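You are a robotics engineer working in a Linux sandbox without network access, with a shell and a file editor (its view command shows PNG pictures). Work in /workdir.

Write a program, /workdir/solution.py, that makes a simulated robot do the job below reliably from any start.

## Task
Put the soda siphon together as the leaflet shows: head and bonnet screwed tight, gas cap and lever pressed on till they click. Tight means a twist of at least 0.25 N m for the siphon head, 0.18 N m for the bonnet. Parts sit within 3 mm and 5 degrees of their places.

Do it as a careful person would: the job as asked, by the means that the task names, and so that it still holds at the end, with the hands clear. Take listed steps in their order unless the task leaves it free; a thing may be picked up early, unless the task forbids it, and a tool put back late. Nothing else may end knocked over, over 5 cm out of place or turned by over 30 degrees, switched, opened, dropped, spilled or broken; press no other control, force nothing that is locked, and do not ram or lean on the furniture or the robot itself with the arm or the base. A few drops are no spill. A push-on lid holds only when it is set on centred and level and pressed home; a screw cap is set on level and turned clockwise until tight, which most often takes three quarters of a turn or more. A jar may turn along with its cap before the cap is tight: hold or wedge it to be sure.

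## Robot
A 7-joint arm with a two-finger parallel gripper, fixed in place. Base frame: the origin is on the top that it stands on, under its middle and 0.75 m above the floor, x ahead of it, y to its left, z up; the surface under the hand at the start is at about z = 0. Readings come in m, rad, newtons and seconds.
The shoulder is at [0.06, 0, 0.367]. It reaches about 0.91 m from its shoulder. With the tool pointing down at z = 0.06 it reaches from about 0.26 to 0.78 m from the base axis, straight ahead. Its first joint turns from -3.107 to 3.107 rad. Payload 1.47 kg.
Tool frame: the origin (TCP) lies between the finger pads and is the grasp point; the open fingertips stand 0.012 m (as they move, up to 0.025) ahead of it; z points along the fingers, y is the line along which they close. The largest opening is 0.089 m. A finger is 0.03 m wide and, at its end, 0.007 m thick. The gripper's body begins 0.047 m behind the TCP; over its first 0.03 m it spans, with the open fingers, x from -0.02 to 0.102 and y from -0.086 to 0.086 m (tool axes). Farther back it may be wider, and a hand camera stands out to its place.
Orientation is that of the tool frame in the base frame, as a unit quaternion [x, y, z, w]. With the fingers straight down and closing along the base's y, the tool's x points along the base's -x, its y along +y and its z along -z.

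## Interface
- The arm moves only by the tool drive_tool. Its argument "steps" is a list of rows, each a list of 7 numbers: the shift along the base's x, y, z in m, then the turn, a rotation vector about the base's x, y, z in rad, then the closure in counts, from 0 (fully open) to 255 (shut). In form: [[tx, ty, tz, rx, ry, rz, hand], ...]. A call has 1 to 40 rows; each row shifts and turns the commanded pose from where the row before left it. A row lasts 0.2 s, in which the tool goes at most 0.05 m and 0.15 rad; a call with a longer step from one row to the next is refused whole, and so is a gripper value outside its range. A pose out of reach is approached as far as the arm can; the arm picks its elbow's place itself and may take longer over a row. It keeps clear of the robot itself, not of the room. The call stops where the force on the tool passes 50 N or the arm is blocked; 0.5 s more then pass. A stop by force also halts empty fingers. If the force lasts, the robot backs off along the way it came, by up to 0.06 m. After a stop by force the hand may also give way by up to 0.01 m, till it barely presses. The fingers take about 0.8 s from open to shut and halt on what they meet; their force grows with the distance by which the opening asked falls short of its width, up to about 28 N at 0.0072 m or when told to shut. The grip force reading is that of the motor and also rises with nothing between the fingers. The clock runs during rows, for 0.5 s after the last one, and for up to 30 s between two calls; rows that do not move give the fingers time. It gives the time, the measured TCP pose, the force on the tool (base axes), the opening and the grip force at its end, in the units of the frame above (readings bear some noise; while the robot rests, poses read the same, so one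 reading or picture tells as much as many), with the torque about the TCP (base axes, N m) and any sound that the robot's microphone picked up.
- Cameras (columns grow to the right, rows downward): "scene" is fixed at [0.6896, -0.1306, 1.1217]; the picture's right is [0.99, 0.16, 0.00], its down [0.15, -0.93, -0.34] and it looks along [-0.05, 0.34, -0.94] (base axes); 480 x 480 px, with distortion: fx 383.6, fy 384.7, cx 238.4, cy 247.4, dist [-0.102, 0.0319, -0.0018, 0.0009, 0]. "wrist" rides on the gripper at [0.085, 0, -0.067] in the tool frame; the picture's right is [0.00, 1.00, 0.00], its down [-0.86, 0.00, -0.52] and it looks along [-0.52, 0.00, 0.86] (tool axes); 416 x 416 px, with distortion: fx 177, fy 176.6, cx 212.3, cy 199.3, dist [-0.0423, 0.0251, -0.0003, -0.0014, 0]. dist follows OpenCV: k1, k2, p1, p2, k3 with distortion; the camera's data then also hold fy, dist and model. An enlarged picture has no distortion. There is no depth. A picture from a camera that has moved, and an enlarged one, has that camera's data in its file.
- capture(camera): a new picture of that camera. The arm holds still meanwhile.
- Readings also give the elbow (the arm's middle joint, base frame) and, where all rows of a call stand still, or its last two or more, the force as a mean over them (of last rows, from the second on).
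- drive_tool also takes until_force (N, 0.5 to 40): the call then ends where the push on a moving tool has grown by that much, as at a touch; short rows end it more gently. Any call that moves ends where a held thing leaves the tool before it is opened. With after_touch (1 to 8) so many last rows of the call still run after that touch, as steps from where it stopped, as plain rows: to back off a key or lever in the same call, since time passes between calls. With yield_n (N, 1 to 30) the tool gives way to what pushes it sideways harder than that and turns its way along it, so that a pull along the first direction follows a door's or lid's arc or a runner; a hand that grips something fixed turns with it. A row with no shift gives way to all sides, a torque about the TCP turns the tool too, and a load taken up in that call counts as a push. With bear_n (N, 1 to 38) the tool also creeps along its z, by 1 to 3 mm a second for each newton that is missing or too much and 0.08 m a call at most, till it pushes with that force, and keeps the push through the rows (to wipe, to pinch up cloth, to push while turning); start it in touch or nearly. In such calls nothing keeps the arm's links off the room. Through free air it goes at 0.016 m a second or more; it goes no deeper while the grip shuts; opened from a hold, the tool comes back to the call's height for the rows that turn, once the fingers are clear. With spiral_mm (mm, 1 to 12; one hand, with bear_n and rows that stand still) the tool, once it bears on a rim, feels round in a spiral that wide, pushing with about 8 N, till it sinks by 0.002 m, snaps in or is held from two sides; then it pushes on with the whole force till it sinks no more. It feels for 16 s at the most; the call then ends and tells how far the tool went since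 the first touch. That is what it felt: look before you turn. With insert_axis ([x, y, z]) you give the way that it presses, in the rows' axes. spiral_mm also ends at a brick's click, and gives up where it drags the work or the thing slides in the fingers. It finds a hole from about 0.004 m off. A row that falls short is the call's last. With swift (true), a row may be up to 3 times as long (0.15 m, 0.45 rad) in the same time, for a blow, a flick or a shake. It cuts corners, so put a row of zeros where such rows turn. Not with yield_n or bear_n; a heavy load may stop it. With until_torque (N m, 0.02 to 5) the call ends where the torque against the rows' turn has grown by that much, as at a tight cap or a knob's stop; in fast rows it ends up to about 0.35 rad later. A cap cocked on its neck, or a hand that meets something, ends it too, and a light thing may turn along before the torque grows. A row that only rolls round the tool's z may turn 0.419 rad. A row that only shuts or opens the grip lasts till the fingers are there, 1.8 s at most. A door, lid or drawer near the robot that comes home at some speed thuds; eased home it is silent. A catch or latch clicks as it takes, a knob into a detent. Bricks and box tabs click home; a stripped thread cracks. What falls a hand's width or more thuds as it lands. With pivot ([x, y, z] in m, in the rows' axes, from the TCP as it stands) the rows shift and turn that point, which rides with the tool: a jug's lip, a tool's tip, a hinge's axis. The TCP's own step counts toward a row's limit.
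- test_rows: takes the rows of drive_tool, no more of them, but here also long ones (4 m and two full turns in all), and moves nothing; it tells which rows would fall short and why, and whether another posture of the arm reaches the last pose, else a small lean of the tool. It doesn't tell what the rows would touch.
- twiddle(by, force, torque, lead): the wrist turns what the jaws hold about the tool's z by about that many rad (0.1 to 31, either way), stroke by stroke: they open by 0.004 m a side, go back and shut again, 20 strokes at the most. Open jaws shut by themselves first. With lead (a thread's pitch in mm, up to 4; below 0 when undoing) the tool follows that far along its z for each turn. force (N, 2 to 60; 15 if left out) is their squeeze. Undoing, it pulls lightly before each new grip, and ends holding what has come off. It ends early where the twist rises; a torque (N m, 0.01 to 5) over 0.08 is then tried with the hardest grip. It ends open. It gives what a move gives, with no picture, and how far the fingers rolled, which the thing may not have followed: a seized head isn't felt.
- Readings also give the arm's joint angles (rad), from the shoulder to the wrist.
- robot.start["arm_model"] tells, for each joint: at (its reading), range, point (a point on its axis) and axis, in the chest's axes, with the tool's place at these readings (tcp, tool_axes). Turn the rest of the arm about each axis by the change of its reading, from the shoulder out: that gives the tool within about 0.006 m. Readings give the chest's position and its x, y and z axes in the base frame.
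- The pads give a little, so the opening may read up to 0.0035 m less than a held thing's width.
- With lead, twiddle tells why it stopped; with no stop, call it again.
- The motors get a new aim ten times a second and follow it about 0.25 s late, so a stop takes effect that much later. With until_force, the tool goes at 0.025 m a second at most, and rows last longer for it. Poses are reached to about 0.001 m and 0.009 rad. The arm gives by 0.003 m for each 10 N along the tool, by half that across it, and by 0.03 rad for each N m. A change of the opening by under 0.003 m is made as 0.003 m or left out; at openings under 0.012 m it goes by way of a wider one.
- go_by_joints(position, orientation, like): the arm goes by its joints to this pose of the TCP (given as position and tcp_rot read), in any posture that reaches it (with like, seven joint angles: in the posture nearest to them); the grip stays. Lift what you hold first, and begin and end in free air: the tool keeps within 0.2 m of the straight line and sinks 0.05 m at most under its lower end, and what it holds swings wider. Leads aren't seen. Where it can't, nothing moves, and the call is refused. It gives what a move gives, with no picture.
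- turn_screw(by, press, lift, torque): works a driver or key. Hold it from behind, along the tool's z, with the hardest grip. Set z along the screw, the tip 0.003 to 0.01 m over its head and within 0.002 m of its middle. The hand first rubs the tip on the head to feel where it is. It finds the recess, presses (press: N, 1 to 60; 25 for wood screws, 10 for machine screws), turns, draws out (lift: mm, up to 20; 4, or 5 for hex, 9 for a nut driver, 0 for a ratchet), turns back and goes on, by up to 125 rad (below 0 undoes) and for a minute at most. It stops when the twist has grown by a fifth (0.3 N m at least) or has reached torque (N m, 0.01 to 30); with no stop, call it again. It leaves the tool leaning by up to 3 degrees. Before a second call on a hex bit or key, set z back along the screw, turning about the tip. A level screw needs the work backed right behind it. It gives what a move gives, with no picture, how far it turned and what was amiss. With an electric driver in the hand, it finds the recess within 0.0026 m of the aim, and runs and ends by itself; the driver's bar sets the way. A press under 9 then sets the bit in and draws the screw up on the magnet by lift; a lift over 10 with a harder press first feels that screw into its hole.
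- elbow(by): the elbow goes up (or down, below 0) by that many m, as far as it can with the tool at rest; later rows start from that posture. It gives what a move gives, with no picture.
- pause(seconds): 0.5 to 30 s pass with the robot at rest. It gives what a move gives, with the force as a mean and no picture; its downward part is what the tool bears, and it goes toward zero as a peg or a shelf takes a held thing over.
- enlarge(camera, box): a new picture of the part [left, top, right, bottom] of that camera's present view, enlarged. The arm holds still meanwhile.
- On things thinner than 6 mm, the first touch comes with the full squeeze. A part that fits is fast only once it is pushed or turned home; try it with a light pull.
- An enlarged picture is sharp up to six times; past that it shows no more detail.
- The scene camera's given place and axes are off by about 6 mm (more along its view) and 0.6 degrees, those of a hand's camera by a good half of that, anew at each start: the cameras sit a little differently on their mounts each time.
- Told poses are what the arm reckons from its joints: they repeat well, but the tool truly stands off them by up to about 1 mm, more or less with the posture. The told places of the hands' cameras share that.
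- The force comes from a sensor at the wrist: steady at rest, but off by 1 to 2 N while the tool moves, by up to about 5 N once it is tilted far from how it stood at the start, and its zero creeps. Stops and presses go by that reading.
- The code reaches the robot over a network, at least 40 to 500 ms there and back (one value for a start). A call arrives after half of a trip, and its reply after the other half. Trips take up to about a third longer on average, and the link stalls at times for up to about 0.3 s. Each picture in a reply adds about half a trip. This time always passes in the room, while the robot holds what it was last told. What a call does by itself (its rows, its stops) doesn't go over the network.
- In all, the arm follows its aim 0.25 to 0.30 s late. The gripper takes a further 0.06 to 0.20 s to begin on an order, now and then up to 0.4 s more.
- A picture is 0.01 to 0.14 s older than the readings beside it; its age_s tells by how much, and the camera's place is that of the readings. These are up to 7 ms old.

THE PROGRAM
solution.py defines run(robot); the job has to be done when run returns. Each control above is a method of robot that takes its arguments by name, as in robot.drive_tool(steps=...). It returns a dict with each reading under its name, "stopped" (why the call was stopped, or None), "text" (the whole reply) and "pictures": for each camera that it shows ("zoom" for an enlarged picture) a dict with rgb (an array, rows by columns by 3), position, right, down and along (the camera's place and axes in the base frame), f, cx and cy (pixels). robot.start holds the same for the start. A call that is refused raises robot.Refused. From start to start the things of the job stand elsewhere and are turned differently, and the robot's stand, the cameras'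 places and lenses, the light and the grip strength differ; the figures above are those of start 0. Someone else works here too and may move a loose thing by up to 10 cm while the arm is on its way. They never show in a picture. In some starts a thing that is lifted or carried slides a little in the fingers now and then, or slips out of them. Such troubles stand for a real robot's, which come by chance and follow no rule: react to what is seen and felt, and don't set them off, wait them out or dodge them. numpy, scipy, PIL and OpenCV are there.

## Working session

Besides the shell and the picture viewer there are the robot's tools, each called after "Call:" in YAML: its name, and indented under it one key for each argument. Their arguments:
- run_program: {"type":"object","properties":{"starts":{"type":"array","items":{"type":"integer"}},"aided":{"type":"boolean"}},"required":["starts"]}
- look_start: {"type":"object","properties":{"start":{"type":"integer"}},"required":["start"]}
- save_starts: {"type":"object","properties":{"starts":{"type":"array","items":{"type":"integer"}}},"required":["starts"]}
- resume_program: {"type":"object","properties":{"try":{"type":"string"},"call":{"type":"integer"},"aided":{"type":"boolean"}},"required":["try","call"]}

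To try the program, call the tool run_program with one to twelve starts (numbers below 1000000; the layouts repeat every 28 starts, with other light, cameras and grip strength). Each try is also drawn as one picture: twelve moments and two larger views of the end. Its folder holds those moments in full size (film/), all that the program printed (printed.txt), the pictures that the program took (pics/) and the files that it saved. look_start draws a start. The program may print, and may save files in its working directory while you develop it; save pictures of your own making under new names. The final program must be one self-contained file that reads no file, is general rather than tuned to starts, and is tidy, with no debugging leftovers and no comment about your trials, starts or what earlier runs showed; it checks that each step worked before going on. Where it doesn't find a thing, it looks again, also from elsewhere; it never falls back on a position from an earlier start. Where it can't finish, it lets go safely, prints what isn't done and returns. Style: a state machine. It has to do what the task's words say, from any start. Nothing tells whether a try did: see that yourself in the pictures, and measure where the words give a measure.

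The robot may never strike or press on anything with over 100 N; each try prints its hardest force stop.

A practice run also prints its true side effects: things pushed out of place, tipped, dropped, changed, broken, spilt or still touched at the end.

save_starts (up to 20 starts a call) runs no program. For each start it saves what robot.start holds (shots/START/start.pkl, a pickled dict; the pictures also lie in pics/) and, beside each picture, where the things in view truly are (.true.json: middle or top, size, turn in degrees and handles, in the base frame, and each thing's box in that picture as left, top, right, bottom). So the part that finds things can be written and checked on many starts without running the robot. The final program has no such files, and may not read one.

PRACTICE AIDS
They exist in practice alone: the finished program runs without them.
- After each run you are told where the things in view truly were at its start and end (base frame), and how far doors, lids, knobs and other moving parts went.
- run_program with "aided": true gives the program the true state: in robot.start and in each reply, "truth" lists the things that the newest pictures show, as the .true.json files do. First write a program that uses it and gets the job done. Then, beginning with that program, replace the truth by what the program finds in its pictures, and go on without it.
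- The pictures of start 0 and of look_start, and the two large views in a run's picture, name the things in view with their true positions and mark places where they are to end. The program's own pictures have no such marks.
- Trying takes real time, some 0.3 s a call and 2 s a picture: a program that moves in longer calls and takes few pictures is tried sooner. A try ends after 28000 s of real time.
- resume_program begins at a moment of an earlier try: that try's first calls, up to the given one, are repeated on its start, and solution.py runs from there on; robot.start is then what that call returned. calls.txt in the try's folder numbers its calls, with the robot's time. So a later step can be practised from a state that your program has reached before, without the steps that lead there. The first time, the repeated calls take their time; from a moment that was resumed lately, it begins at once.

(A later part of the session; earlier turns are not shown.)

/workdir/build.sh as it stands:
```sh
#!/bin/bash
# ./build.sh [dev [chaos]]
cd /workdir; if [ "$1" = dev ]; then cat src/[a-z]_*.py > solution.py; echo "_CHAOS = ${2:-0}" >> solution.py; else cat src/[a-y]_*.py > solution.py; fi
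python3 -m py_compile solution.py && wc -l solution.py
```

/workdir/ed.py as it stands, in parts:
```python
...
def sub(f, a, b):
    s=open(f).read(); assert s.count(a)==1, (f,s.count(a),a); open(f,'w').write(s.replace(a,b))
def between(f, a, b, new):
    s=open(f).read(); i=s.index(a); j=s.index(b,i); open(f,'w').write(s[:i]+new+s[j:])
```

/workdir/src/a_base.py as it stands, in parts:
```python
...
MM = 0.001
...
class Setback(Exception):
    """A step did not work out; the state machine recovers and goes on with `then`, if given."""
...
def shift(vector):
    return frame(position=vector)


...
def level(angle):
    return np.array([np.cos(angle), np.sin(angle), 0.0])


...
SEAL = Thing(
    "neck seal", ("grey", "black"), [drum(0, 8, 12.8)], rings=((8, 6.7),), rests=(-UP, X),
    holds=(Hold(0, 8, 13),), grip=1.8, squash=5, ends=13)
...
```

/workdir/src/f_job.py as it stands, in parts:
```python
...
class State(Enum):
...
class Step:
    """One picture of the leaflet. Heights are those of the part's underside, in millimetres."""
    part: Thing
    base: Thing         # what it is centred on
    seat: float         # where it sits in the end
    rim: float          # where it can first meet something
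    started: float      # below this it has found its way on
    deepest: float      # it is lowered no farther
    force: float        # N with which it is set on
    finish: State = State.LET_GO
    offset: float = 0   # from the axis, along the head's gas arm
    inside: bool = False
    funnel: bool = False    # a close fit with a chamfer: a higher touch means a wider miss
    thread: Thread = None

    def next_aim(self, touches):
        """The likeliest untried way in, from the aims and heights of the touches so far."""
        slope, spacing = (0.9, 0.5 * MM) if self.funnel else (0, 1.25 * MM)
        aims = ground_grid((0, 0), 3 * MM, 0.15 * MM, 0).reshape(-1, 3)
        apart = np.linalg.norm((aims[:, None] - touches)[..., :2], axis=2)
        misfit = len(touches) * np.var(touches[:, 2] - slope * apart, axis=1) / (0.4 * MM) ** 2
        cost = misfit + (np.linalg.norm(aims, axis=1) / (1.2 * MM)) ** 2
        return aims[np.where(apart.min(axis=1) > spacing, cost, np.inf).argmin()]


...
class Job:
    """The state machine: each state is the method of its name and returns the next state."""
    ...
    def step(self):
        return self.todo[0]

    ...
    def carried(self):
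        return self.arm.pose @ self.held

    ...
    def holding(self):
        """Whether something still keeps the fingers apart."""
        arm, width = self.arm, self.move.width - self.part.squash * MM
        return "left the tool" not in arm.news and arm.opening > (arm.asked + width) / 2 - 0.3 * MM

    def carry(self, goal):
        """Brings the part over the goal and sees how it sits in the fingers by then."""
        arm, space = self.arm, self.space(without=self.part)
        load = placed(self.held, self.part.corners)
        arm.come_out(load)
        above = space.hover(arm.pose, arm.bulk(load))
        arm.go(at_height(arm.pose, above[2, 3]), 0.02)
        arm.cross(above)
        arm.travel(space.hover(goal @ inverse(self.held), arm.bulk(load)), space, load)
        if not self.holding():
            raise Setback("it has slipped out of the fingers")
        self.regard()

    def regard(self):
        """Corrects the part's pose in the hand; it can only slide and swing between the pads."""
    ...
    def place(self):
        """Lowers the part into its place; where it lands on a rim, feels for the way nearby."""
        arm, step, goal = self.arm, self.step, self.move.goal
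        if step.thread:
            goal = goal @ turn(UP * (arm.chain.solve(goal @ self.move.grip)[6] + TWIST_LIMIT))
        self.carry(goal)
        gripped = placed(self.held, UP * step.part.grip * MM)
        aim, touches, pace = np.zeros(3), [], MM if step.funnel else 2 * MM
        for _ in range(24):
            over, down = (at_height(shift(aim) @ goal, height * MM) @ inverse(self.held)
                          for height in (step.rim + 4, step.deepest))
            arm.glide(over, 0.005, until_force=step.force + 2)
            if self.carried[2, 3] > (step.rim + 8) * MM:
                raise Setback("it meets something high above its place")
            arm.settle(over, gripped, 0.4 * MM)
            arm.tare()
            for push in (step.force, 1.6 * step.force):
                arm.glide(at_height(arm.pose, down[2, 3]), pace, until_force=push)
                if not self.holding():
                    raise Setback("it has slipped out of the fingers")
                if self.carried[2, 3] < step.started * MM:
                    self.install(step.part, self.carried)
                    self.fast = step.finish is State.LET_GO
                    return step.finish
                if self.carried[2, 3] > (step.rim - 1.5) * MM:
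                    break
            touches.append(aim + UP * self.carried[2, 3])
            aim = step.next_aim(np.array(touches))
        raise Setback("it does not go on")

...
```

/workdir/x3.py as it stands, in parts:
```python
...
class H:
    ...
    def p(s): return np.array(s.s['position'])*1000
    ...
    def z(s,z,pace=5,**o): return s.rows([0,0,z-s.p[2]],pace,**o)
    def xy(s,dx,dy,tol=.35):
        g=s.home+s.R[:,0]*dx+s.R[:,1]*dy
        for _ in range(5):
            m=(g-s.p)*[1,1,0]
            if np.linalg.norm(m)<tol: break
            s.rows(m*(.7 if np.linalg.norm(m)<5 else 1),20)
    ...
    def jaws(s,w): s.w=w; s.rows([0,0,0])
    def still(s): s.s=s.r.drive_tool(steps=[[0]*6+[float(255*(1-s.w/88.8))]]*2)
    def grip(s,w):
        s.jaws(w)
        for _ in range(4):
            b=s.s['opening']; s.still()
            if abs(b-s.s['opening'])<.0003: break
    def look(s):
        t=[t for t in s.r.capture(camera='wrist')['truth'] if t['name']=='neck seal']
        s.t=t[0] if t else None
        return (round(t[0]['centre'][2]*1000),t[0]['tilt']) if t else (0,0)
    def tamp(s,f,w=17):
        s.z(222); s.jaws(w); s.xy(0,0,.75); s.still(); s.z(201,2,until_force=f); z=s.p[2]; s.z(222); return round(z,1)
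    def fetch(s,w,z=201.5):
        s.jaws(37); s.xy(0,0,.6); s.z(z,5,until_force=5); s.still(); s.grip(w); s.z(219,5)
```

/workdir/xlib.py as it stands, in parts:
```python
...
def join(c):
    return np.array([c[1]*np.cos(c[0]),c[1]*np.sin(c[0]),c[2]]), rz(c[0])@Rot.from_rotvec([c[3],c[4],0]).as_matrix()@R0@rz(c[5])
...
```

```bash
cd /workdir && cat x3.py; echo -------; cat x3g.py; echo ------; ls x3*; echo; cat src/z_dev.py; echo -----; cat t60.py
```

```text
import numpy as np
from scipy.spatial.transform import Rotation
class H:
    def __init__(s,robot):
        s.r=robot; s.s=robot.start; s.w=88.8; s.R=Rotation.from_quat(s.s['tcp_rot']).as_matrix(); s.home=np.array([450.1,295.5,0]); s.news=''
    @property
    def p(s): return np.array(s.s['position'])*1000
    def rows(s,d,pace=5,rot=(0,0,0),**o):
        d=np.array(d,float); n=int(max(np.linalg.norm(d)/pace,np.linalg.norm(rot)/.14))+1
        s.s=s.r.drive_tool(steps=[[*map(float,d/n/1000),*[float(a/n) for a in rot],float(255*(1-s.w/88.8))]]*n,**o)
        if s.s.get('heard'): s.news+=str(s.s['heard'])
        if 'left' in str(s.s['stopped']): s.news+='LEFT'
        return s.s['stopped']
    def z(s,z,pace=5,**o): return s.rows([0,0,z-s.p[2]],pace,**o)
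    def xy(s,dx,dy,tol=.35):
        g=s.home+s.R[:,0]*dx+s.R[:,1]*dy
        for _ in range(5):
            m=(g-s.p)*[1,1,0]
            if np.linalg.norm(m)<tol: break
            s.rows(m*(.7 if np.linalg.norm(m)<5 else 1),20)
    def off(s): return np.round(((s.p-s.home)*[1,1,0])@s.R[:,:2],1)
    def jaws(s,w): s.w=w; s.rows([0,0,0])
    def still(s): s.s=s.r.drive_tool(steps=[[0]*6+[float(255*(1-s.w/88.8))]]*2)
    def grip(s,w):
        s.jaws(w)
        for _ in range(4):
            b=s.s['opening']; s.still()
            if abs(b-s.s['opening'])<.0003: break
    def look(s):
        t=[t for t in s.r.capture(camera='wrist')['truth'] if t['name']=='neck seal']
        s.t=t[0] if t else None
        return (round(t[0]['centre'][2]*1000),t[0]['tilt']) if t else (0,0)
    def tamp(s,f,w=17):
        s.z(222); s.jaws(w); s.xy(0,0,.75); s.still(); s.z(201,2,until_force=f); z=s.p[2]; s.z(222); return round(z,1)
    def fetch(s,w,z=201.5):
        s.jaws(37); s.xy(0,0,.6); s.z(z,5,until_force=5); s.still(); s.grip(w); s.z(219,5)
-------
def run(robot):
    h=H(robot); h.xy(0,0); h.z(230,30); h.xy(0,0); seat=h.home.copy(); spot=np.array([456.,60,0]); out=[]
    def via_table(w):
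        h.fetch(18); h.z(235,20); h.home=spot; h.xy(0,0,3); h.z(40,40); h.z(22,2,until_force=3); h.jaws(37); h.z(40,10); h.look()
        h.home=np.array([*h.t['centre'][:2],0])*1000+[0,.4,0]; h.xy(0,0,.8); h.z(27.2,5); h.grip(w); h.z(235,40); h.home=seat; h.xy(0,0,3); h.z(219,5)
    offs=[(r*np.cos(a),r*np.sin(a)) for r,a in zip([.3,.6,.9,1.2,1.5,1.8,.7,1,1.3,1.6,1.1,1.4,2,1.2,.9,1.7],np.arange(16)*2.4)]
    for dx,dy in offs:
      for mode in ('drop','ease'):
        h.news=''; via_table(18); h.xy(dx,dy); h.still(); at=h.off()
        h.z(199.5,1,until_force=4); z=h.p[2]-27.5; log=f'{mode} {at} z{z:.1f}'
        if mode=='ease' and z>177:
            h.grip(22); log+=f' o{h.s["opening"]*1000:.1f}'; h.z(199.5,1,until_force=5); log+=f' z{h.p[2]-27.5:.1f}'
        h.jaws(37); h.still(); c=h.look(); log+=f' {c}'
        if c[0]>179: t=h.tamp(10); c=h.look(); log+=f' T{c}'
        out.append(log+h.news)
        if c[0]<170: out.append('lost'); break
        h.z(225)
      if c[0]<170: break
    open('out.txt','w').write('\n'.join(sorted(out))+'\n')
------
x3.py
x3a.py
x3b.py
x3c.py
x3d.py
x3e.py
x3f.py
x3g.py



# ============================================================ development hooks (not in the final file)
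import pickle as _pickle, time as _time
np.set_printoptions(precision=1, suppress=True, linewidth=170)
_truth, _log, _out, _print = {}, [], [], print
def print(*a, **k):
    _out.append(' '.join(map(str, a)))
    if _OFFLINE: _print(*a)
_OFFLINE = False
def _true(part):
    t = _truth.get(part.name)
    if t is None: return None
    c=np.array(t['centre']); yaw=np.radians(t['yaw']+90)
    if part is HEAD and t['tilt']>45:
        ax=level(np.radians(t['yaw']-90)); Xd=-np.cross(UP,ax)*np.cos(.19)+UP*np.sin(.19)
        R=np.array([Xd,np.cross(ax,Xd),ax]).T; return frame(R,c-R@[-.01,0,.027])
    R=turn(UP*yaw)
    if t['tilt']>45: R=R@turn(Y*np.radians(-t['tilt']))
    off={'siphon head':[-.01,0,.027],'soda lever':[.018,0,.0205]}.get(part.name,[0,0,part.middle[2]])
    return frame(R[:3,:3],c-R[:3,:3]@off)
def _cmp(part, pose):
    tp = _true(part)
    if tp is None or pose is None: return ''
    d = (placed(pose, part.middle) - placed(tp, part.middle)) * 1000
    s = f'err {d} lean {np.degrees(lean(pose)):.1f}/{_truth[part.name]["tilt"]}'
    if not part.round: s += f' yaw {np.degrees(turn_between(tp, pose)[2]):.1f}'
    return s
class _Proxy:
    def __init__(s, robot): s.r, s.start, s.Refused, s.n, s.t = robot, robot.start, robot.Refused, 0, 0
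    def __getattr__(s, name):
        def call(**k):
            try: r = getattr(s.r, name)(**k)
            except s.Refused as e:
                _log.append((name, k, ('refused', str(e)))); s.n += 1; print(f'      refused {name} {e}'); raise
            s.n += 1; s.t = r.get('time', s.t)
            for t in r.get('truth', []) or []: _truth[t['name']] = t
            _log.append((name, k, {**r, 'pictures': {c: {a: b for a, b in p.items() if a != 'rgb'} for c, p in r.get('pictures', {}).items()}}))
            if r.get('heard'): print(f'      heard {r["heard"]} at call {s.n}')
            if s.fuse and name != 'enlarge':
                s.fuse -= 1
                if not s.fuse: return s.drop()
            return r
        return call
    fuse = 0
    def drop(s):
        arm = _JOB[0].arm; s.fuse = 0
        print(f'    CHAOS drop at {arm.pose[:3, 3] * 1000}')
        s.drive_tool(steps=[[0] * 6 + [255 * (1 - (_JOB[0].move.width + .004) / WIDEST)]] * 6)
        r = s.drive_tool(steps=[[0] * 6 + [min(255, 255 * (1 - arm.asked / WIDEST))]] * 4)
        return dict(r, stopped='the held thing left the tool')
_fit, _recognise, _fits = fit, recognise, []
def fit(thing, guess, views, *a, **k):
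    r = _fit(thing, guess, views, *a, **k); _fits.append((thing, guess, r)); return r
def recognise(thing, *a, **k):
    r = _recognise(thing, *a, **k); _fits.append((thing, None, (r[1], r[0]))); return r
def _wrap(cls, name, after):
    f = getattr(cls, name)
    def g(self, *a, **k):
        _fits.clear(); r = None
        try: r = f(self, *a, **k); return r
        finally:
            try: after(self, r, *a)
            except Exception as e: print('dev', name, repr(e))
    setattr(cls, name, g)
def _state(name):
    f = getattr(Job, name)
    def g(self):
        print(f'[{self.arm.robot.n} t={self.arm.robot.t:.0f}] {name} {self.part.name}', flush=True)
        if _time.process_time() > 4000: raise RuntimeError('cpu watchdog')
        return f(self)
    setattr(Job, name, g)
def _tilt(p): return round(np.degrees(np.pi - lean(p)))
def _last(j, what):
    if _fits:
        th, guess, (pose, sup) = _fits[-1]
        print(f'    {what} sup {sup:.2f}', '' if guess is None else f'moved {(placed(pose, th.middle) - placed(guess, th.middle)) * 1000}', _cmp(th, pose))
def _regard(j, r):
    th, guess, _ = _fits[0]; pose = j.carried
    print(f'    held sups {[round(float(f[2][1]), 2) for f in _fits]} open {j.arm.opening * 1000:.1f} moved {(placed(pose, th.middle) - placed(guess, th.middle)) * 1000} before: {_cmp(th, guess)} after: {_cmp(th, pose)}')
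def _check(j, r):
    for th, guess, (pose, sup) in [max((f for f in _fits if f[0] is t), key=lambda f: f[2][1]) for t in {f[0]: 0 for f in _fits}]: print(f'    check {th.name} sup {sup:.2f} moved {(placed(pose, th.middle) - placed(guess, th.middle)) * 1000} yaw {np.degrees(turn_between(guess, pose)[2]):.1f}', _cmp(th, pose))
def _survey(j, r):
    print('    ' + ' | '.join(f'{p.name} ' + (f'{placed(j.table.parts[p], p.middle)[:2] * 1000} ' + (f'e{flat_distance(placed(j.table.parts[p], p.middle), placed(_true(p), p.middle)) * 1000:.0f}' if p.name in _truth else '') if p in j.table.parts else 'NONE') for p in (s.part for s in j.todo)))
_wrap(Job, 'survey', _survey)
_wrap(Job, 'measure_bottle', lambda j, r: print('    bore', j.bore * 1000, _truth.get('siphon bottle', {}).get('centre'), 'mount', j.arm.eye.mount_error * 1000))
_wrap(Job, 'prepare', lambda j, r: print('    early', [p.name for p in j.early]))
def _located(j, r):
    seen = [f for f in _fits if f[1] is None]
    if seen: _fits.append(max(seen, key=lambda f: f[2][1]))
    _last(j, 'located' + ' leaning' * bool(len(seen) > 1 and seen[1][2][1] > seen[0][2][1]))
_wrap(Job, 'locate', _located)
_wrap(Job, 'last_look', lambda j, r, *a: _last(j, 'pre-grasp'))
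_wrap(Job, 'regard', _regard)
_wrap(Job, 'check', _check)
_wrap(Job, 'plan', lambda j, r: j.move and print(f'    tilt {_tilt(j.table.parts[j.part] @ j.move.grip)}>{_tilt(j.move.goal @ j.move.grip)} width {j.move.width * 1000:.1f} final {j.move.final} goal {j.move.goal[:3, 3] * 1000}'))
_wrap(Job, 'take', lambda j, r, *a: print(f'    grip {j.arm.opening * 1000:.1f} {j.arm.state["grip_force"]} F {j.arm.force}'))
_JOB = []
def _z(): j = _JOB[0]; return '' if j.held is None else f'part z {j.carried[2, 3] * 1000:.1f}'
_glide, _drive = Arm.glide, Arm.drive
def _g(self, goal, pace=0.04, **o):
    r = _glide(self, goal, pace, **o)
    if o and (r or pace <= .002): print(f'    touch {bool(r)} {_z()} tool {self.pose[:3, 3] * 1000} F {self.force}')
    return r
Arm.glide = _g
_wrap(Arm, 'bear', lambda a, r, *x: x[0] and print(f'    bear F {a.force} {_z()} open {a.opening * 1000:.1f}'))
_wrap(Arm, 'roll', lambda a, r, *x: x[0] > 0 and print(f'    roll {x[0]:.2f} q7 {a.joints[6]} {_z()} F {a.force} T {a.state["ft_torque"]} {(r or "")[:60]}'))
for _s in State:
    if _s is not State.STOP: _state(_s.name.lower())
_CHAOS, _dropped, _carry = 0, [], Job.carry
def _c(j, goal):
    p = j.arm.robot
    if _dropped.count(j.part) < 1 and _rng.random() < _CHAOS: _dropped.append(j.part); p.fuse = int(_rng.integers(1, 5))
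    _carry(j, goal)
    if p.fuse: j.arm.note(p.drop()); raise Setback('it has slipped out of the fingers')
Job.carry = _c
def run(robot):
    global _rng; _rng = np.random.default_rng(int(robot.start['pictures']['wrist']['rgb'].sum()))
    proxy = _Proxy(robot); job = Job(proxy); _JOB.append(job); t0 = _time.process_time()
    try:
        import signal
        def _late(*a): raise RuntimeError('watchdog')
        signal.signal(signal.SIGALRM, _late); signal.alarm(9000)
    except Exception as e: print('no watchdog', e)
    try: job.run()
    finally:
        print(f'calls {proxy.n} t={proxy.t:.0f} cpu {_time.process_time() - t0:.0f}')
        if not _OFFLINE:
            _pickle.dump((robot.start, _log), open('log.pkl', 'wb')); open('dev.txt', 'w').write('\n'.join(_out) + '\n')
            _print('\n'.join(l[:110] for l in _out if l[0] not in ' ['))
_STOP_AFTER = None
_chk = Job.check
def _chk2(j):
    r = _chk(j)
    if _STOP_AFTER and len(j.todo) <= 8 - _STOP_AFTER: return State.STOP
    return r
Job.check = _chk2
-----
import glob,re,sys
for f in sorted(glob.glob('runs/'+(sys.argv[1] if sys.argv[1:] else '0[34]')+'*/dev.txt')):
    L=open(f).read().split('\n'); out=[]; st=None
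    for i,l in enumerate(L):
        if l.startswith('['):
            st=l.split('] ')[1]
            if st=='place neck seal': out.append('|')
        elif st=='pick neck seal' and 'grip' in l and 'pre' not in l: out.append('g'+'/'.join(l.split()[1:3]))
        elif st=='place neck seal':
            if 'touch' in l and 'part z' in l: out.append(re.search(r'part z ([\d.-]+)',l)[1]+('' if 'True' in l else 'n'))
            elif 'held' in l: out.append('o'+re.search(r'open ([\d.]+)',l)[1]+' e'+re.search(r'after: err (\[.*?\])',l)[1].replace(' ','_').replace('__','_') if 'after: err' in l else 'o')
        elif st=='tamp neck seal' and 'touch' in l: out.append('T'+re.search(r'tool \[.*? ([\d.]+) *\]',l)[1])
        elif st=='check neck seal' and 'check' in l: m=re.search(r'lean [\d.]+/(\d+)',l); out.append('C'+(m[1] if m else '?'))
        if l.startswith('neck seal'): out.append('!'+l[11:40])
    if out: print(f[5:-8].replace('start',''),' '.join(out)[:260])
```

```bash
cd /workdir && diff src_v11/f_job.py src/f_job.py; diff src_v11/a_base.py src/a_base.py; diff src_v11/d_arm.py src/d_arm.py; diff src_v11/e_plan.py src/e_plan.py; ls; ls runs 2>/dev/null | tail
```

```text
44c44
<     funnel: bool = False    # its mouth is narrow and chamfered, and a firm touch would tilt it
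---
>     funnel: bool = False    # a close fit with a chamfer: a higher touch means a wider miss
59c59
<     Step(SEAL, RISER, 174, 187, 178.5, 172, 2.5, State.TAMP),
---
>     Step(SEAL, RISER, 174, 187, 178.5, 172, 7, State.TAMP, funnel=True),
130a131,140
>     def over_seat(self, pose):
>         return (self.part is self.step.part
>                 and flat_distance(pose[:3, 3], self.seat()[:3, 3]) < 0.01)
> 
>     def presume_seated(self, pose):
>         """A part that was left or lost over its seat is looked for there first."""
>         self.install(self.part, pose)
>         self.early, self.fast = [], self.step.finish is State.LET_GO
>         return State.CHECK
> 
202a213,214
>         if self.over_seat(guess):
>             return self.presume_seated(guess)
256c268,269
<         self.last_look(pose)
---
>         if not self.over_seat(pose):
>             self.last_look(pose)
288,292c301,303
<         """Whether something keeps the fingers apart; the soft seal hardly does, but is heard."""
<         arm = self.arm
<         return "left the tool" not in arm.news and (
<             "thud" not in arm.news if self.part is SEAL
<             else arm.opening > (arm.asked + self.move.width) / 2 - 0.3 * MM)
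---
>         """Whether something still keeps the fingers apart."""
>         arm, width = self.arm, self.move.width - self.part.squash * MM
>         return "left the tool" not in arm.news and arm.opening > (arm.asked + width) / 2 - 0.3 * MM
376c387
<     def touch_top(self, opening):
---
>     def touch_top(self, opening, force):
387c398
<         arm.glide(at_height(arm.pose, top - 6 * MM), 0.002, until_force=5)
---
>         arm.glide(at_height(arm.pose, top - 6 * MM), 0.002, until_force=force)
391,392c402,403
<         """Lets the seal spring back to round, then pushes it down."""
<         self.fast = abs(self.touch_top(0.017)) < 3 * MM
---
>         """Lets the seal spring back to round, then pushes it down flat."""
>         self.fast = abs(self.touch_top(0.017, 10)) < 3 * MM
430c441
<             if self.touch_top(0.003) > 5 * MM:
---
>             if self.touch_top(0.003, 5) > 5 * MM:
484,487c495,496
<             self.resume = State.SURVEY
<             if self.move.final and flat_distance(self.carried[:3, 3], self.seat()[:3, 3]) < 0.01:
<                 self.install(part, self.carried)
<                 self.fast, self.resume = self.step.finish is State.LET_GO, State.CHECK
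---
>             lost = self.carried
>             self.resume = self.presume_seated(lost) if self.over_seat(lost) else State.SURVEY
151a152
>     squash: float = 0.0     # by how much it may give in that grip
198c199
<     holds=(Hold(0, 8, 13),), grip=1.8, squeeze=2.2, ends=13)
---
>     holds=(Hold(0, 8, 13),), grip=1.8, squash=5, ends=13)
259c259
<         """Shuts the fingers and lets them come to rest; on a soft thing they overshoot at first."""
---
>         """Shuts the fingers and waits until they have come to rest."""
__pycache__
b65.npy
build.sh
c1.py
c2.py
c3.py
c4.py
dr.py
e1.py
e10.py
e11.py
e12.py
e13.py
e14.py
e15.py
e16.py
e17.py
e18.py
e19.py
e2.py
e20.py
e21.py
e22.py
e23.py
e3.py
e4.py
e5.py
e6.py
e7.py
e8.py
e9.py
ed.py
final_v11.py
final_v9.py
g1.py
g2.py
geo.py
lg.py
m.png
mont.py
off.py
pc.py
pics
pm.py
runs
rv.py
shots
sl.py
sol_keep.py
solution.py
src
src_v10
src_v11
src_v5
src_v6
src_v7
src_v8
src_v9
st.py
start0
t1.py
t10.py
t10.sh
t11.py
t12.py
t13.py
t14.py
t15.py
t16.py
t17.py
t18.py
t19.py
t2.py
t20.py
t21.py
t22.py
t23.py
t24.py
t25.py
t26.py
t27.py
t28.py
t29.py
t3.py
t30.py
t31.py
t32.py
t33.py
t34.py
t35.py
t36.py
t37.py
t38.py
t39.py
t4.py
t40.py
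t41.py
t42.py
t43.py
t44.py
t45.py
t46.py
t47.py
t48.py
t49.py
t5.py
t50.py
t51.py
t52.py
t53.py
t54.py
t55.py
t55a.txt
t55b.txt
t56.py
t57.py
t58.py
t59.py
t6.py
t60.py
t61.py
t7.py
t7.sh
t8.py
t9.py
tr.py
v
x1.py
x2.py
x3.py
x3a.py
x3b.py
x3c.py
x3d.py
x3e.py
x3f.py
x3g.py
xlib.py
049_start96
050_start59
051_start59
052_start100
052_start111
052_start113
052_start47
052_start59
052_start96
053_start59
```

```bash
cd /workdir && cat > x3h.py <<'EOF'
def next_aim(t,funnel):
    slope,sp=(.9,.5) if funnel else (0,1.25)
    g=np.arange(-3,3.01,.15); aims=np.array([(a,b) for a in g for b in g])
    apart=np.linalg.norm(aims[:,None]-t[:,:2],axis=2)
    mis=len(t)*np.var(t[:,2]-slope*apart,axis=1)/.4**2
    cost=mis+(np.linalg.norm(aims,axis=1)/1.2)**2
    return aims[np.where(apart.min(axis=1)>sp,cost,np.inf).argmin()]
def run(robot):
    h=H(robot); h.xy(0,0); h.z(230,30); h.xy(0,0); seat=h.home.copy(); spot=np.array([456.,60,0]); out=[]
    def via_table(w):
        h.fetch(w); h.z(235,20); h.home=spot; h.xy(0,0,3); h.z(40,40); h.z(22,2,until_force=3); h.jaws(37); h.z(40,10); c=h.look()
        if not 0<c[0]<10 or c[1]>20: return 'FETCH FAILED %s'%(c,)
        h.home=np.array([*h.t['centre'][:2],0])*1000+[0,.4,0]; h.xy(0,0,.8); h.z(27.2,5); h.grip(w); h.z(235,40); h.home=seat; h.xy(0,0,3); h.z(219,5)
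    offs=[(r*np.cos(a),r*np.sin(a)) for r,a in zip([.6,1.2,1.5,1.8,.9,1.3,1.6,1.1,1.4,2,1.2,1.7,2.3,1.5],np.arange(16)*2.4+.7)]
    try:
      for off in offs:
        for w,f,funnel in MODES:
            h.news=''; bad=via_table(w)
            if bad: out.append(bad); return
            log=f'w{w} f{f} {"cone" if funnel else "hex"} o{h.s["opening"]*1000:.1f} {np.round(off,1)}'
            aim=np.zeros(2); T=[]
            for i in range(10):
                h.z(218.5,5); h.xy(*(aim+off),tol=.4); h.still(); log+=' |'
                for push in (f,1.6*f):
                    h.z(199.5,1,until_force=push); z=h.p[2]-27.5; log+=f' {z:.1f}'
                    if z<178.5 or z>185.5: break
                if z<178.5: break
                T.append([*aim,z]); aim=next_aim(np.array(T),funnel)
            h.jaws(37); h.still(); c=h.look(); log+=f' {c}'
            if c[0]>179: t=h.tamp(10); c=h.look(); log+=f' T{t}{c}'
            out.append(log+h.news)
            if c[0]<170: out.append('lost'); return
            h.z(225)
    finally: open('out.txt','w').write('\n'.join(sorted(out))+'\n')
MODES=[(21,4,False),(21,5,True),(22,3,False)]
EOF
cat x3.py x3h.py > solution.py
```

```text
(no output)
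```

Call:
resume_program:
  try: "043_start59"
  call: 210
  aided: true

```text
start 59: the program ran to its end; ended at 3220 s after 1840 calls; force stops 0; side effects: none; picture: runs/054_start59/film.png
truly, at the start (base frame, m): riser tube middle [0.256, 0.459, 0.101], turned -6.0 degrees; neck seal middle [0.499, 0.179, 0.004], turned 87.0 degrees; valve spring middle [0.456, 0.197, 0.011], turned 117.0 degrees; valve pin middle [0.335, 0.212, 0.021], turned -61.0 degrees; siphon head middle [0.643, 0.377, 0.02], turned 133.0 degrees; bonnet middle [0.589, 0.176, 0.014], turned 131.0 degrees; gas cap middle [0.57, 0.231, 0.008], turned 82.0 degrees; soda lever middle [0.735, 0.252, 0.02], turned 65.0 degrees; siphon bottle middle [0.45, 0.295, 0.088], turned 0.0 degrees
truly, at the end (base frame, m): riser tube middle [0.45, 0.294, 0.104], turned -8.0 degrees; neck seal middle [0.45, 0.293, 0.178], turned -154.0 degrees; valve spring middle [0.456, 0.197, 0.011], turned 117.0 degrees; valve pin middle [0.335, 0.212, 0.021], turned -61.0 degrees; siphon head middle [0.643, 0.377, 0.02], turned 133.0 degrees; bonnet middle [0.589, 0.176, 0.014], turned 131.0 degrees; gas cap middle [0.57, 0.231, 0.008], turned 82.0 degrees; soda lever middle [0.735, 0.252, 0.02], turned 65.0 degrees; siphon bottle middle [0.45, 0.295, 0.088], turned 0.0 degrees; peg board middle [0.309, 0.439, 0.084], turned -6.0 degrees
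```

```bash
cd /workdir; cat runs/054_start59/out.txt
```

```text
w21 f4 hex o21.8 [ 1.1 -0.5] | 185.8 | 185.2 184.5 | 173.9 (178, 0)
w21 f4 hex o21.8 [ 1.1 -1.1] | 185.9 | 185.6 | 184.6 174.0 (178, 0)
w21 f4 hex o21.8 [-0.1  1.8] | 185.8 | 185.3 184.1 | 184.0 183.0 | 172.0 (178, 0)
w21 f4 hex o21.8 [-0.6 -0.7] | 185.5 185.1 | 184.1 174.3 (178, 0)
w21 f4 hex o21.8 [-0.7  1.6] | 184.4 183.3 | 183.6 183.3 | 183.8 183.5 | 173.1 (178, 0)
w21 f4 hex o21.8 [-0.8 -2.2] | 186.9 | 186.3 | 185.3 184.9 | 185.0 184.1 | 183.3 183.4 | 181.1 172.0 (178, 0)
w21 f4 hex o21.8 [-1.2  0. ] | 186.2 | 184.5 183.5 | 185.3 184.9 | 174.6 (178, 0)
w21 f4 hex o21.8 [-1.3  0.9] | 185.5 182.6 | 182.1 179.1 | 182.4 182.4 | 183.2 182.5 | 179.0 178.9 | 183.5 183.5 | 183.4 183.2 | 184.9 182.8 | 178.9 178.8 | 183.4 183.1 (186, 43) T218.4(186, 44)
w21 f4 hex o21.8 [-1.9 -0.6] | 186.0 | 184.0 183.3 | 184.3 184.2 | 184.1 183.8 | 184.8 185.0 | 183.1 174.2 (178, 0)
w21 f4 hex o21.8 [0.7 1.2] | 183.6 172.9 (178, 0)
w21 f4 hex o21.8 [1.3 0.2] | 184.5 173.6 (178, 0)
w21 f4 hex o21.8 [1.3 0.7] | 173.1 (178, 0)
w21 f4 hex o22.2 [ 0.2 -1.1] | 185.1 184.6 | 184.1 174.5 (178, 0)
w21 f4 hex o22.2 [0.5 0.4] | 184.6 173.7 (178, 0)
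w21 f5 cone o21.8 [ 0.2 -1.1] | 184.9 183.4 | 171.4 (178, 0)
w21 f5 cone o21.8 [ 1.1 -0.5] | 184.1 172.8 (178, 0)
w21 f5 cone o21.8 [ 1.1 -1.1] | 185.2 172.7 (178, 0)
w21 f5 cone o21.8 [-0.1  1.8] | 185.3 178.1 (178, 0)LEFT
w21 f5 cone o21.8 [-0.6 -0.7] | 184.3 173.5 (178, 0)
w21 f5 cone o21.8 [-0.7  1.6] | 173.9 (178, 0)
w21 f5 cone o21.8 [-0.8 -2.2] | 186.7 | 185.4 180.8 | 179.9 172.2 (178, 0)LEFT
w21 f5 cone o21.8 [-1.2  0. ] | 184.6 182.7 | 176.4 (178, 0)
w21 f5 cone o21.8 [-1.3  0.9] | 184.5 183.1 | 178.2 (178, 0)
w21 f5 cone o21.8 [-1.9 -0.6] | 184.5 171.7 (178, 0)
w21 f5 cone o21.8 [0.7 1.2] | 183.9 172.9 (178, 0)
w21 f5 cone o21.8 [1.3 0.2] | 184.6 174.2 (178, 0)
w21 f5 cone o21.8 [1.3 0.7] | 173.8 (178, 0)
w21 f5 cone o22.2 [0.5 0.4] | 173.6 (178, 0)
w22 f3 hex o22.6 [ 0.2 -1.1] | 184.7 172.2 (178, 0)
w22 f3 hex o22.6 [ 1.1 -0.5] | 184.5 183.8 | 183.3 173.7 (178, 0)
w22 f3 hex o22.6 [ 1.1 -1.1] | 184.6 183.3 | 183.0 182.6 | 182.6 182.5 | 183.8 183.8 | 182.9 182.9 | 182.6 173.1 (178, 0)
w22 f3 hex o22.6 [-0.1  1.8] | 184.5 173.2 (178, 0)
w22 f3 hex o22.6 [-0.6 -0.7] | 184.3 184.1 | 173.0 (178, 0)
w22 f3 hex o22.6 [-0.7  1.6] | 172.7 (178, 0)
w22 f3 hex o22.6 [-0.8 -2.2] | 186.1 | 184.8 184.3 | 184.2 182.4 | 183.7 183.7 | 184.5 184.3 | 172.3 (178, 0)
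w22 f3 hex o22.6 [-1.2  0. ] | 185.6 | 174.9 (178, 0)
w22 f3 hex o22.6 [-1.9 -0.6] | 184.9 183.9 | 176.3 (178, 0)
w22 f3 hex o22.6 [0.5 0.4] | 174.4 (178, 0)
w22 f3 hex o22.6 [0.7 1.2] | 173.8 (178, 0)
w22 f3 hex o22.6 [1.3 0.2] | 183.9 173.2 (178, 0)
w22 f3 hex o22.6 [1.3 0.7] | 173.3 (178, 0)
w22 f3 hex o23.0 [-1.3  0.9] | 184.1 180.6 | 180.6 180.6 | 183.6 183.4 | 184.4 184.4 | 186.0 | 185.0 185.0 | 186.6 | 182.7 182.7 | 187.2 | 186.5 (186, 42) T218.6(186, 42)
```

```bash
cd /workdir && cat > e24.py <<'EOF'
from ed import *
sub(A,'''    squash: float = 0.0     # by how much it may give in that grip\n''','')
sub(A,'grip=1.8, squash=5, ends=13','grip=1.8, squeeze=5, ends=13')
sub(F,'''    thread: Thread = None

''','''    touches: int = 24   # after so many in vain it is put back and gripped anew
    thread: Thread = None

''')
sub(F,'178.5, 172, 7, State.TAMP, funnel=True)','178.5, 172, 5, State.TAMP, funnel=True, touches=5)')
between(F,'''        """Whether something still keeps the fingers apart."""''','''    def carry(self, goal):''','''        """Whether something keeps the fingers apart; the soft seal hardly does, but is heard."""
        arm = self.arm
        return "left the tool" not in arm.news and (
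            "thud" not in arm.news if self.part is SEAL
            else arm.opening > (arm.asked + self.move.width) / 2 - 0.3 * MM)

''')
sub(F,'for _ in range(24):','for _ in range(step.touches):')
sub(F,'''                if not self.holding():
                    raise Setback("it has slipped out of the fingers")
                if self.carried[2, 3] < step.started * MM:
''','''                if not self.holding():
                    if step.finish is not State.TAMP:   # the seal may snap on out of the fingers
                        raise Setback("it has slipped out of the fingers")
                if self.carried[2, 3] < step.started * MM or not self.holding():
''')
EOF
cat ed.py; python3 e24.py; grep -n "def holding" -A 10 src/f_job.py
```

```text
A='src/a_base.py'; B='src/b_sight.py'; C='src/c_table.py'; D='src/d_arm.py'; E='src/e_plan.py'; F='src/f_job.py'; Z='src/z_dev.py'
def sub(f, a, b):
    s=open(f).read(); assert s.count(a)==1, (f,s.count(a),a); open(f,'w').write(s.replace(a,b))
def between(f, a, b, new):
    s=open(f).read(); i=s.index(a); j=s.index(b,i); open(f,'w').write(s[:i]+new+s[j:])
301:    def holding(self):
302-        """Whether something keeps the fingers apart; the soft seal hardly does, but is heard."""
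303-        arm = self.arm
304-        return "left the tool" not in arm.news and (
305-            "thud" not in arm.news if self.part is SEAL
306-            else arm.opening > (arm.asked + self.move.width) / 2 - 0.3 * MM)
307-
308-    def carry(self, goal):
309-        """Brings the part over the goal and sees how it sits in the fingers by then."""
310-        arm, space = self.arm, self.space(without=self.part)
311-        load = placed(self.held, self.part.corners)
```

```bash
cd /workdir && cat > e25.py <<'EOF'
from ed import *
sub(F,'''                if not self.holding():
                    if step.finish is not State.TAMP:   # the seal may snap on out of the fingers
                        raise Setback("it has slipped out of the fingers")
                if self.carried[2, 3] < step.started * MM or not self.holding():
''','''                lost = not self.holding()
                if lost and step.finish is not State.TAMP:  # the seal may snap on by itself
                    raise Setback("it has slipped out of the fingers")
                if lost or self.carried[2, 3] < step.started * MM:
''')
open(Z,'a').write('''_COCK, _place = 0, Job.place
def _place2(j):
    global _COCK
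    if _COCK and j.part is SEAL:
        _COCK -= 1; st = j.step; keep = st.started; st.started = 190; j.move.goal = shift(level(_rng.random() * 6.3) * .0018) @ j.move.goal
        try: return _place(j)
        finally: st.started = keep
    return _place(j)
Job.place = _place2
''')
EOF
python3 e25.py; grep -n "^def seated" -A 32 src/*.py; ./build.sh dev; echo "_STOP_AFTER = 2; TRIES = 8; _COCK = 2" >> solution.py
```

```text
src/c_table.py:61:def seated(part, guess, views, above=-1.0, any_way_round=False):
src/c_table.py-62-    """Pose of a part on the siphon, and the share of its outline that lies on edges."""
src/c_table.py-63-    doubt = (2 * MM, 2 * MM, 2 * MM, 0.005, 0.005, 0.1 if any_way_round else 0.03)
src/c_table.py-64-    yaws = np.arange(42 if any_way_round else 1) * np.pi / 21
src/c_table.py-65-    return max((fit(part, guess @ turn(UP * yaw), views, doubt, 3 * MM, above) for yaw in yaws),
src/c_table.py-66-               key=itemgetter(1))
src/c_table.py-67-
src/c_table.py-68-
src/c_table.py-69-class Relief:
src/c_table.py-70-    """Heights of obstacles on a millimetre grid, each widened by a margin."""
src/c_table.py-71-    CORNER, CELLS = np.array([-0.4, -1.0]), (1600, 2000)
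src/c_table.py-72-
src/c_table.py-73-    def __init__(self, prisms, margin):
src/c_table.py-74-        self.heights, pen = np.zeros(self.CELLS, np.uint16), max(1, int(2 * margin / MM))
src/c_table.py-75-        for polygon, top in sorted(prisms, key=lambda prism: prism[1]):
src/c_table.py-76-            corners = [np.round((polygon - self.CORNER)[:, ::-1] / MM).astype(np.int32)]
src/c_table.py-77-            cv2.fillPoly(self.heights, corners, round(top / MM))
src/c_table.py-78-            cv2.polylines(self.heights, corners, True, round(top / MM), pen)
src/c_table.py-79-
src/c_table.py-80-    def at(self, points):
src/c_table.py-81-        cells = np.round((points[..., :2] - self.CORNER) / MM).astype(int)
src/c_table.py-82-        cells = np.clip(cells, 0, np.subtract(self.CELLS, 1))
src/c_table.py-83-        return self.heights[cells[..., 0], cells[..., 1]] * MM
src/c_table.py-84-
src/c_table.py-85-    def clearance(self, points):
src/c_table.py-86-        return (points[..., 2] - self.at(points)).min(axis=-1)
src/c_table.py-87-
src/c_table.py-88-
src/c_table.py-89-def prisms_of(pieces, pose):
src/c_table.py-90-    corners = [placed(pose, piece.reshape(-1, 3)).astype(np.float32) for piece in pieces]
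src/c_table.py-91-    return [(cv2.convexHull(points[:, :2].copy())[:, 0], points[:, 2].max()) for points in corners]
src/c_table.py-92-
src/c_table.py-93-
2054 solution.py
```

Call:
run_program:
  starts: [96,111,113,47]
  aided: true

```text
start 96: the program ran to its end; ended at 216 s after 124 calls; force stops 0; side effects: none; picture: runs/055_start96/film.png
truly, at the start (base frame, m): riser tube middle [0.753, -0.193, 0.101], turned -180.0 degrees; neck seal middle [0.355, -0.073, 0.004], turned 43.0 degrees; valve spring middle [0.606, -0.208, 0.011], turned -113.0 degrees; valve pin middle [0.482, 0.012, 0.021], turned -58.0 degrees; siphon head middle [0.396, 0.033, 0.02], turned -6.0 degrees; bonnet middle [0.303, -0.277, 0.014], turned -83.0 degrees; gas cap middle [0.15, -0.302, 0.008], turned -161.0 degrees; soda lever middle [0.349, -0.151, 0.02], turned -177.0 degrees; leaflet middle [0.302, -0.454, 0.133], turned -177.0 degrees
truly, at the end (base frame, m): riser tube middle [0.5, -0.146, 0.104], turned 120.0 degrees; neck seal middle [0.5, -0.146, 0.178], turned 160.0 degrees; valve spring middle [0.606, -0.208, 0.011], turned -113.0 degrees; valve pin middle [0.482, 0.012, 0.021], turned -58.0 degrees; siphon head middle [0.396, 0.033, 0.02], turned -6.0 degrees; bonnet middle [0.303, -0.277, 0.014], turned -83.0 degrees; gas cap middle [0.15, -0.302, 0.008], turned -161.0 degrees; soda lever middle [0.349, -0.151, 0.02], turned -177.0 degrees; siphon bottle middle [0.5, -0.145, 0.088], turned 180.0 degrees; peg board middle [0.697, -0.178, 0.084], turned -180.0 degrees; leaflet middle [0.302, -0.454, 0.133], turned -177.0 degrees
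Not done: siphon head, valve spring, valve pin, bonnet, gas cap, soda lever
calls 124 t=215 cpu 41

start 111: the program ran to its end; ended at 472 s after 257 calls; force stops 0; side effects: none; picture: runs/055_start111/film.png
truly, at the start (base frame, m): riser tube middle [0.176, 0.453, 0.101], turned -6.0 degrees; neck seal middle [0.333, 0.285, 0.004], turned 36.0 degrees; valve pin middle [0.451, 0.416, 0.021], turned -162.0 degrees; siphon head middle [0.636, 0.374, 0.02], turned -4.0 degrees; bonnet middle [0.341, 0.199, 0.014], turned 31.0 degrees; gas cap middle [0.717, 0.198, 0.008], turned 84.0 degrees; soda lever middle [0.818, 0.346, 0.02], turned -116.0 degrees; peg board middle [0.229, 0.432, 0.084], turned -6.0 degrees; gas cartridge box middle [0.03, 0.645, 0.036], turned 6.0 degrees; siphon bottle middle [0.45, 0.295, 0.088], turned 0.0 degrees
truly, at the end (base frame, m): riser tube middle [0.45, 0.296, 0.104], turned 4.0 degrees; neck seal middle [0.449, 0.295, 0.178], turned 36.0 degrees; valve spring middle [0.471, 0.122, 0.011], turned 11.0 degrees; valve pin middle [0.451, 0.416, 0.021], turned -162.0 degrees; siphon head middle [0.636, 0.374, 0.02], turned -4.0 degrees; bonnet middle [0.341, 0.199, 0.014], turned 31.0 degrees; gas cap middle [0.717, 0.198, 0.008], turned 84.0 degrees; soda lever middle [0.604, 0.095, 0.02], turned -60.0 degrees; siphon bottle middle [0.45, 0.295, 0.088], turned 0.0 degrees; peg board middle [0.229, 0.432, 0.084], turned -5.0 degrees; leaflet middle [0.749, 0.56, 0.133], turned -7.0 degrees
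soda lever, SET_DOWN: a move was cut short (the held thing left the tool; the commanded pose is now the measur
riser tube, PLACE: it has slipped out of the fingers
Not done: siphon head, valve spring, valve pin, bonnet, gas cap, soda lever
calls 257 t=471 cpu 204

start 113: the program ran to its end; ended at 356 s after 182 calls; force stops 0; side effects: none; picture: runs/055_start113/film.png
truly, at the start (base frame, m): riser tube middle [0.69, -0.371, 0.101], turned -164.0 degrees; neck seal middle [0.372, -0.443, 0.004], turned -144.0 degrees; valve spring middle [0.723, -0.232, 0.011], turned 90.0 degrees; valve pin middle [0.342, -0.18, 0.021], turned -112.0 degrees; siphon head middle [0.271, -0.337, 0.02], turned 83.0 degrees; bonnet middle [0.42, -0.17, 0.014], turned 51.0 degrees; gas cap middle [0.448, -0.064, 0.008], turned 107.0 degrees; soda lever middle [0.091, -0.306, 0.02], turned -136.0 degrees; leaflet middle [0.133, -0.608, 0.133], turned -178.0 degrees; siphon bottle middle [0.45, -0.295, 0.088], turned 180.0 degrees
truly, at the end (base frame, m): riser tube middle [0.449, -0.295, 0.104], turned 121.0 degrees; neck seal middle [0.449, -0.299, 0.186], turned -18.0 degrees; valve spring middle [0.723, -0.232, 0.011], turned 90.0 degrees; valve pin middle [0.342, -0.18, 0.021], turned -112.0 degrees; siphon head middle [0.271, -0.337, 0.02], turned 83.0 degrees; bonnet middle [0.42, -0.17, 0.014], turned 51.0 degrees; gas cap middle [0.448, -0.064, 0.008], turned 107.0 degrees; soda lever middle [0.091, -0.306, 0.02], turned -136.0 degrees; siphon bottle middle [0.45, -0.295, 0.088], turned 180.0 degrees; peg board middle [0.633, -0.372, 0.084], turned -164.0 degrees
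neck seal, CHECK: it is not home; off by [ 0.3 -0.5  3. ] mm
Not done: siphon head, valve spring, valve pin, bonnet, gas cap, soda lever
calls 182 t=356 cpu 47

start 47: the program ran to its end; ended at 305 s after 164 calls; force stops 0; side effects: none; picture: runs/055_start47/film.png
truly, at the start (base frame, m): riser tube middle [0.386, 0.365, 0.101], turned 21.0 degrees; neck seal middle [0.547, 0.104, 0.004], turned -55.0 degrees; valve spring middle [0.461, 0.133, 0.011], turned 97.0 degrees; valve pin middle [0.281, 0.285, 0.021], turned -177.0 degrees; siphon head middle [0.75, 0.365, 0.02], turned -122.0 degrees; bonnet middle [0.765, 0.125, 0.014], turned 95.0 degrees; gas cap middle [0.734, 0.256, 0.008], turned -21.0 degrees; soda lever middle [0.595, 0.359, 0.02], turned 157.0 degrees; siphon bottle middle [0.6, 0.245, 0.088], turned 0.0 degrees
truly, at the end (base frame, m): riser tube middle [0.6, 0.245, 0.104], turned 65.0 degrees; neck seal middle [0.6, 0.245, 0.178], turned 6.0 degrees; valve spring middle [0.461, 0.133, 0.011], turned 97.0 degrees; valve pin middle [0.281, 0.285, 0.021], turned -177.0 degrees; siphon head middle [0.75, 0.365, 0.02], turned -122.0 degrees; bonnet middle [0.765, 0.125, 0.014], turned 95.0 degrees; gas cap middle [0.608, -0.025, 0.008], turned -60.0 degrees; soda lever middle [0.595, 0.359, 0.02], turned 157.0 degrees; siphon bottle middle [0.6, 0.245, 0.088], turned 0.0 degrees; peg board middle [0.442, 0.371, 0.084], turned 21.0 degrees; leaflet middle [0.841, 0.566, 0.133], turned 5.0 degrees
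Not done: siphon head, valve spring, valve pin, bonnet, gas cap, soda lever
calls 164 t=304 cpu 47
```

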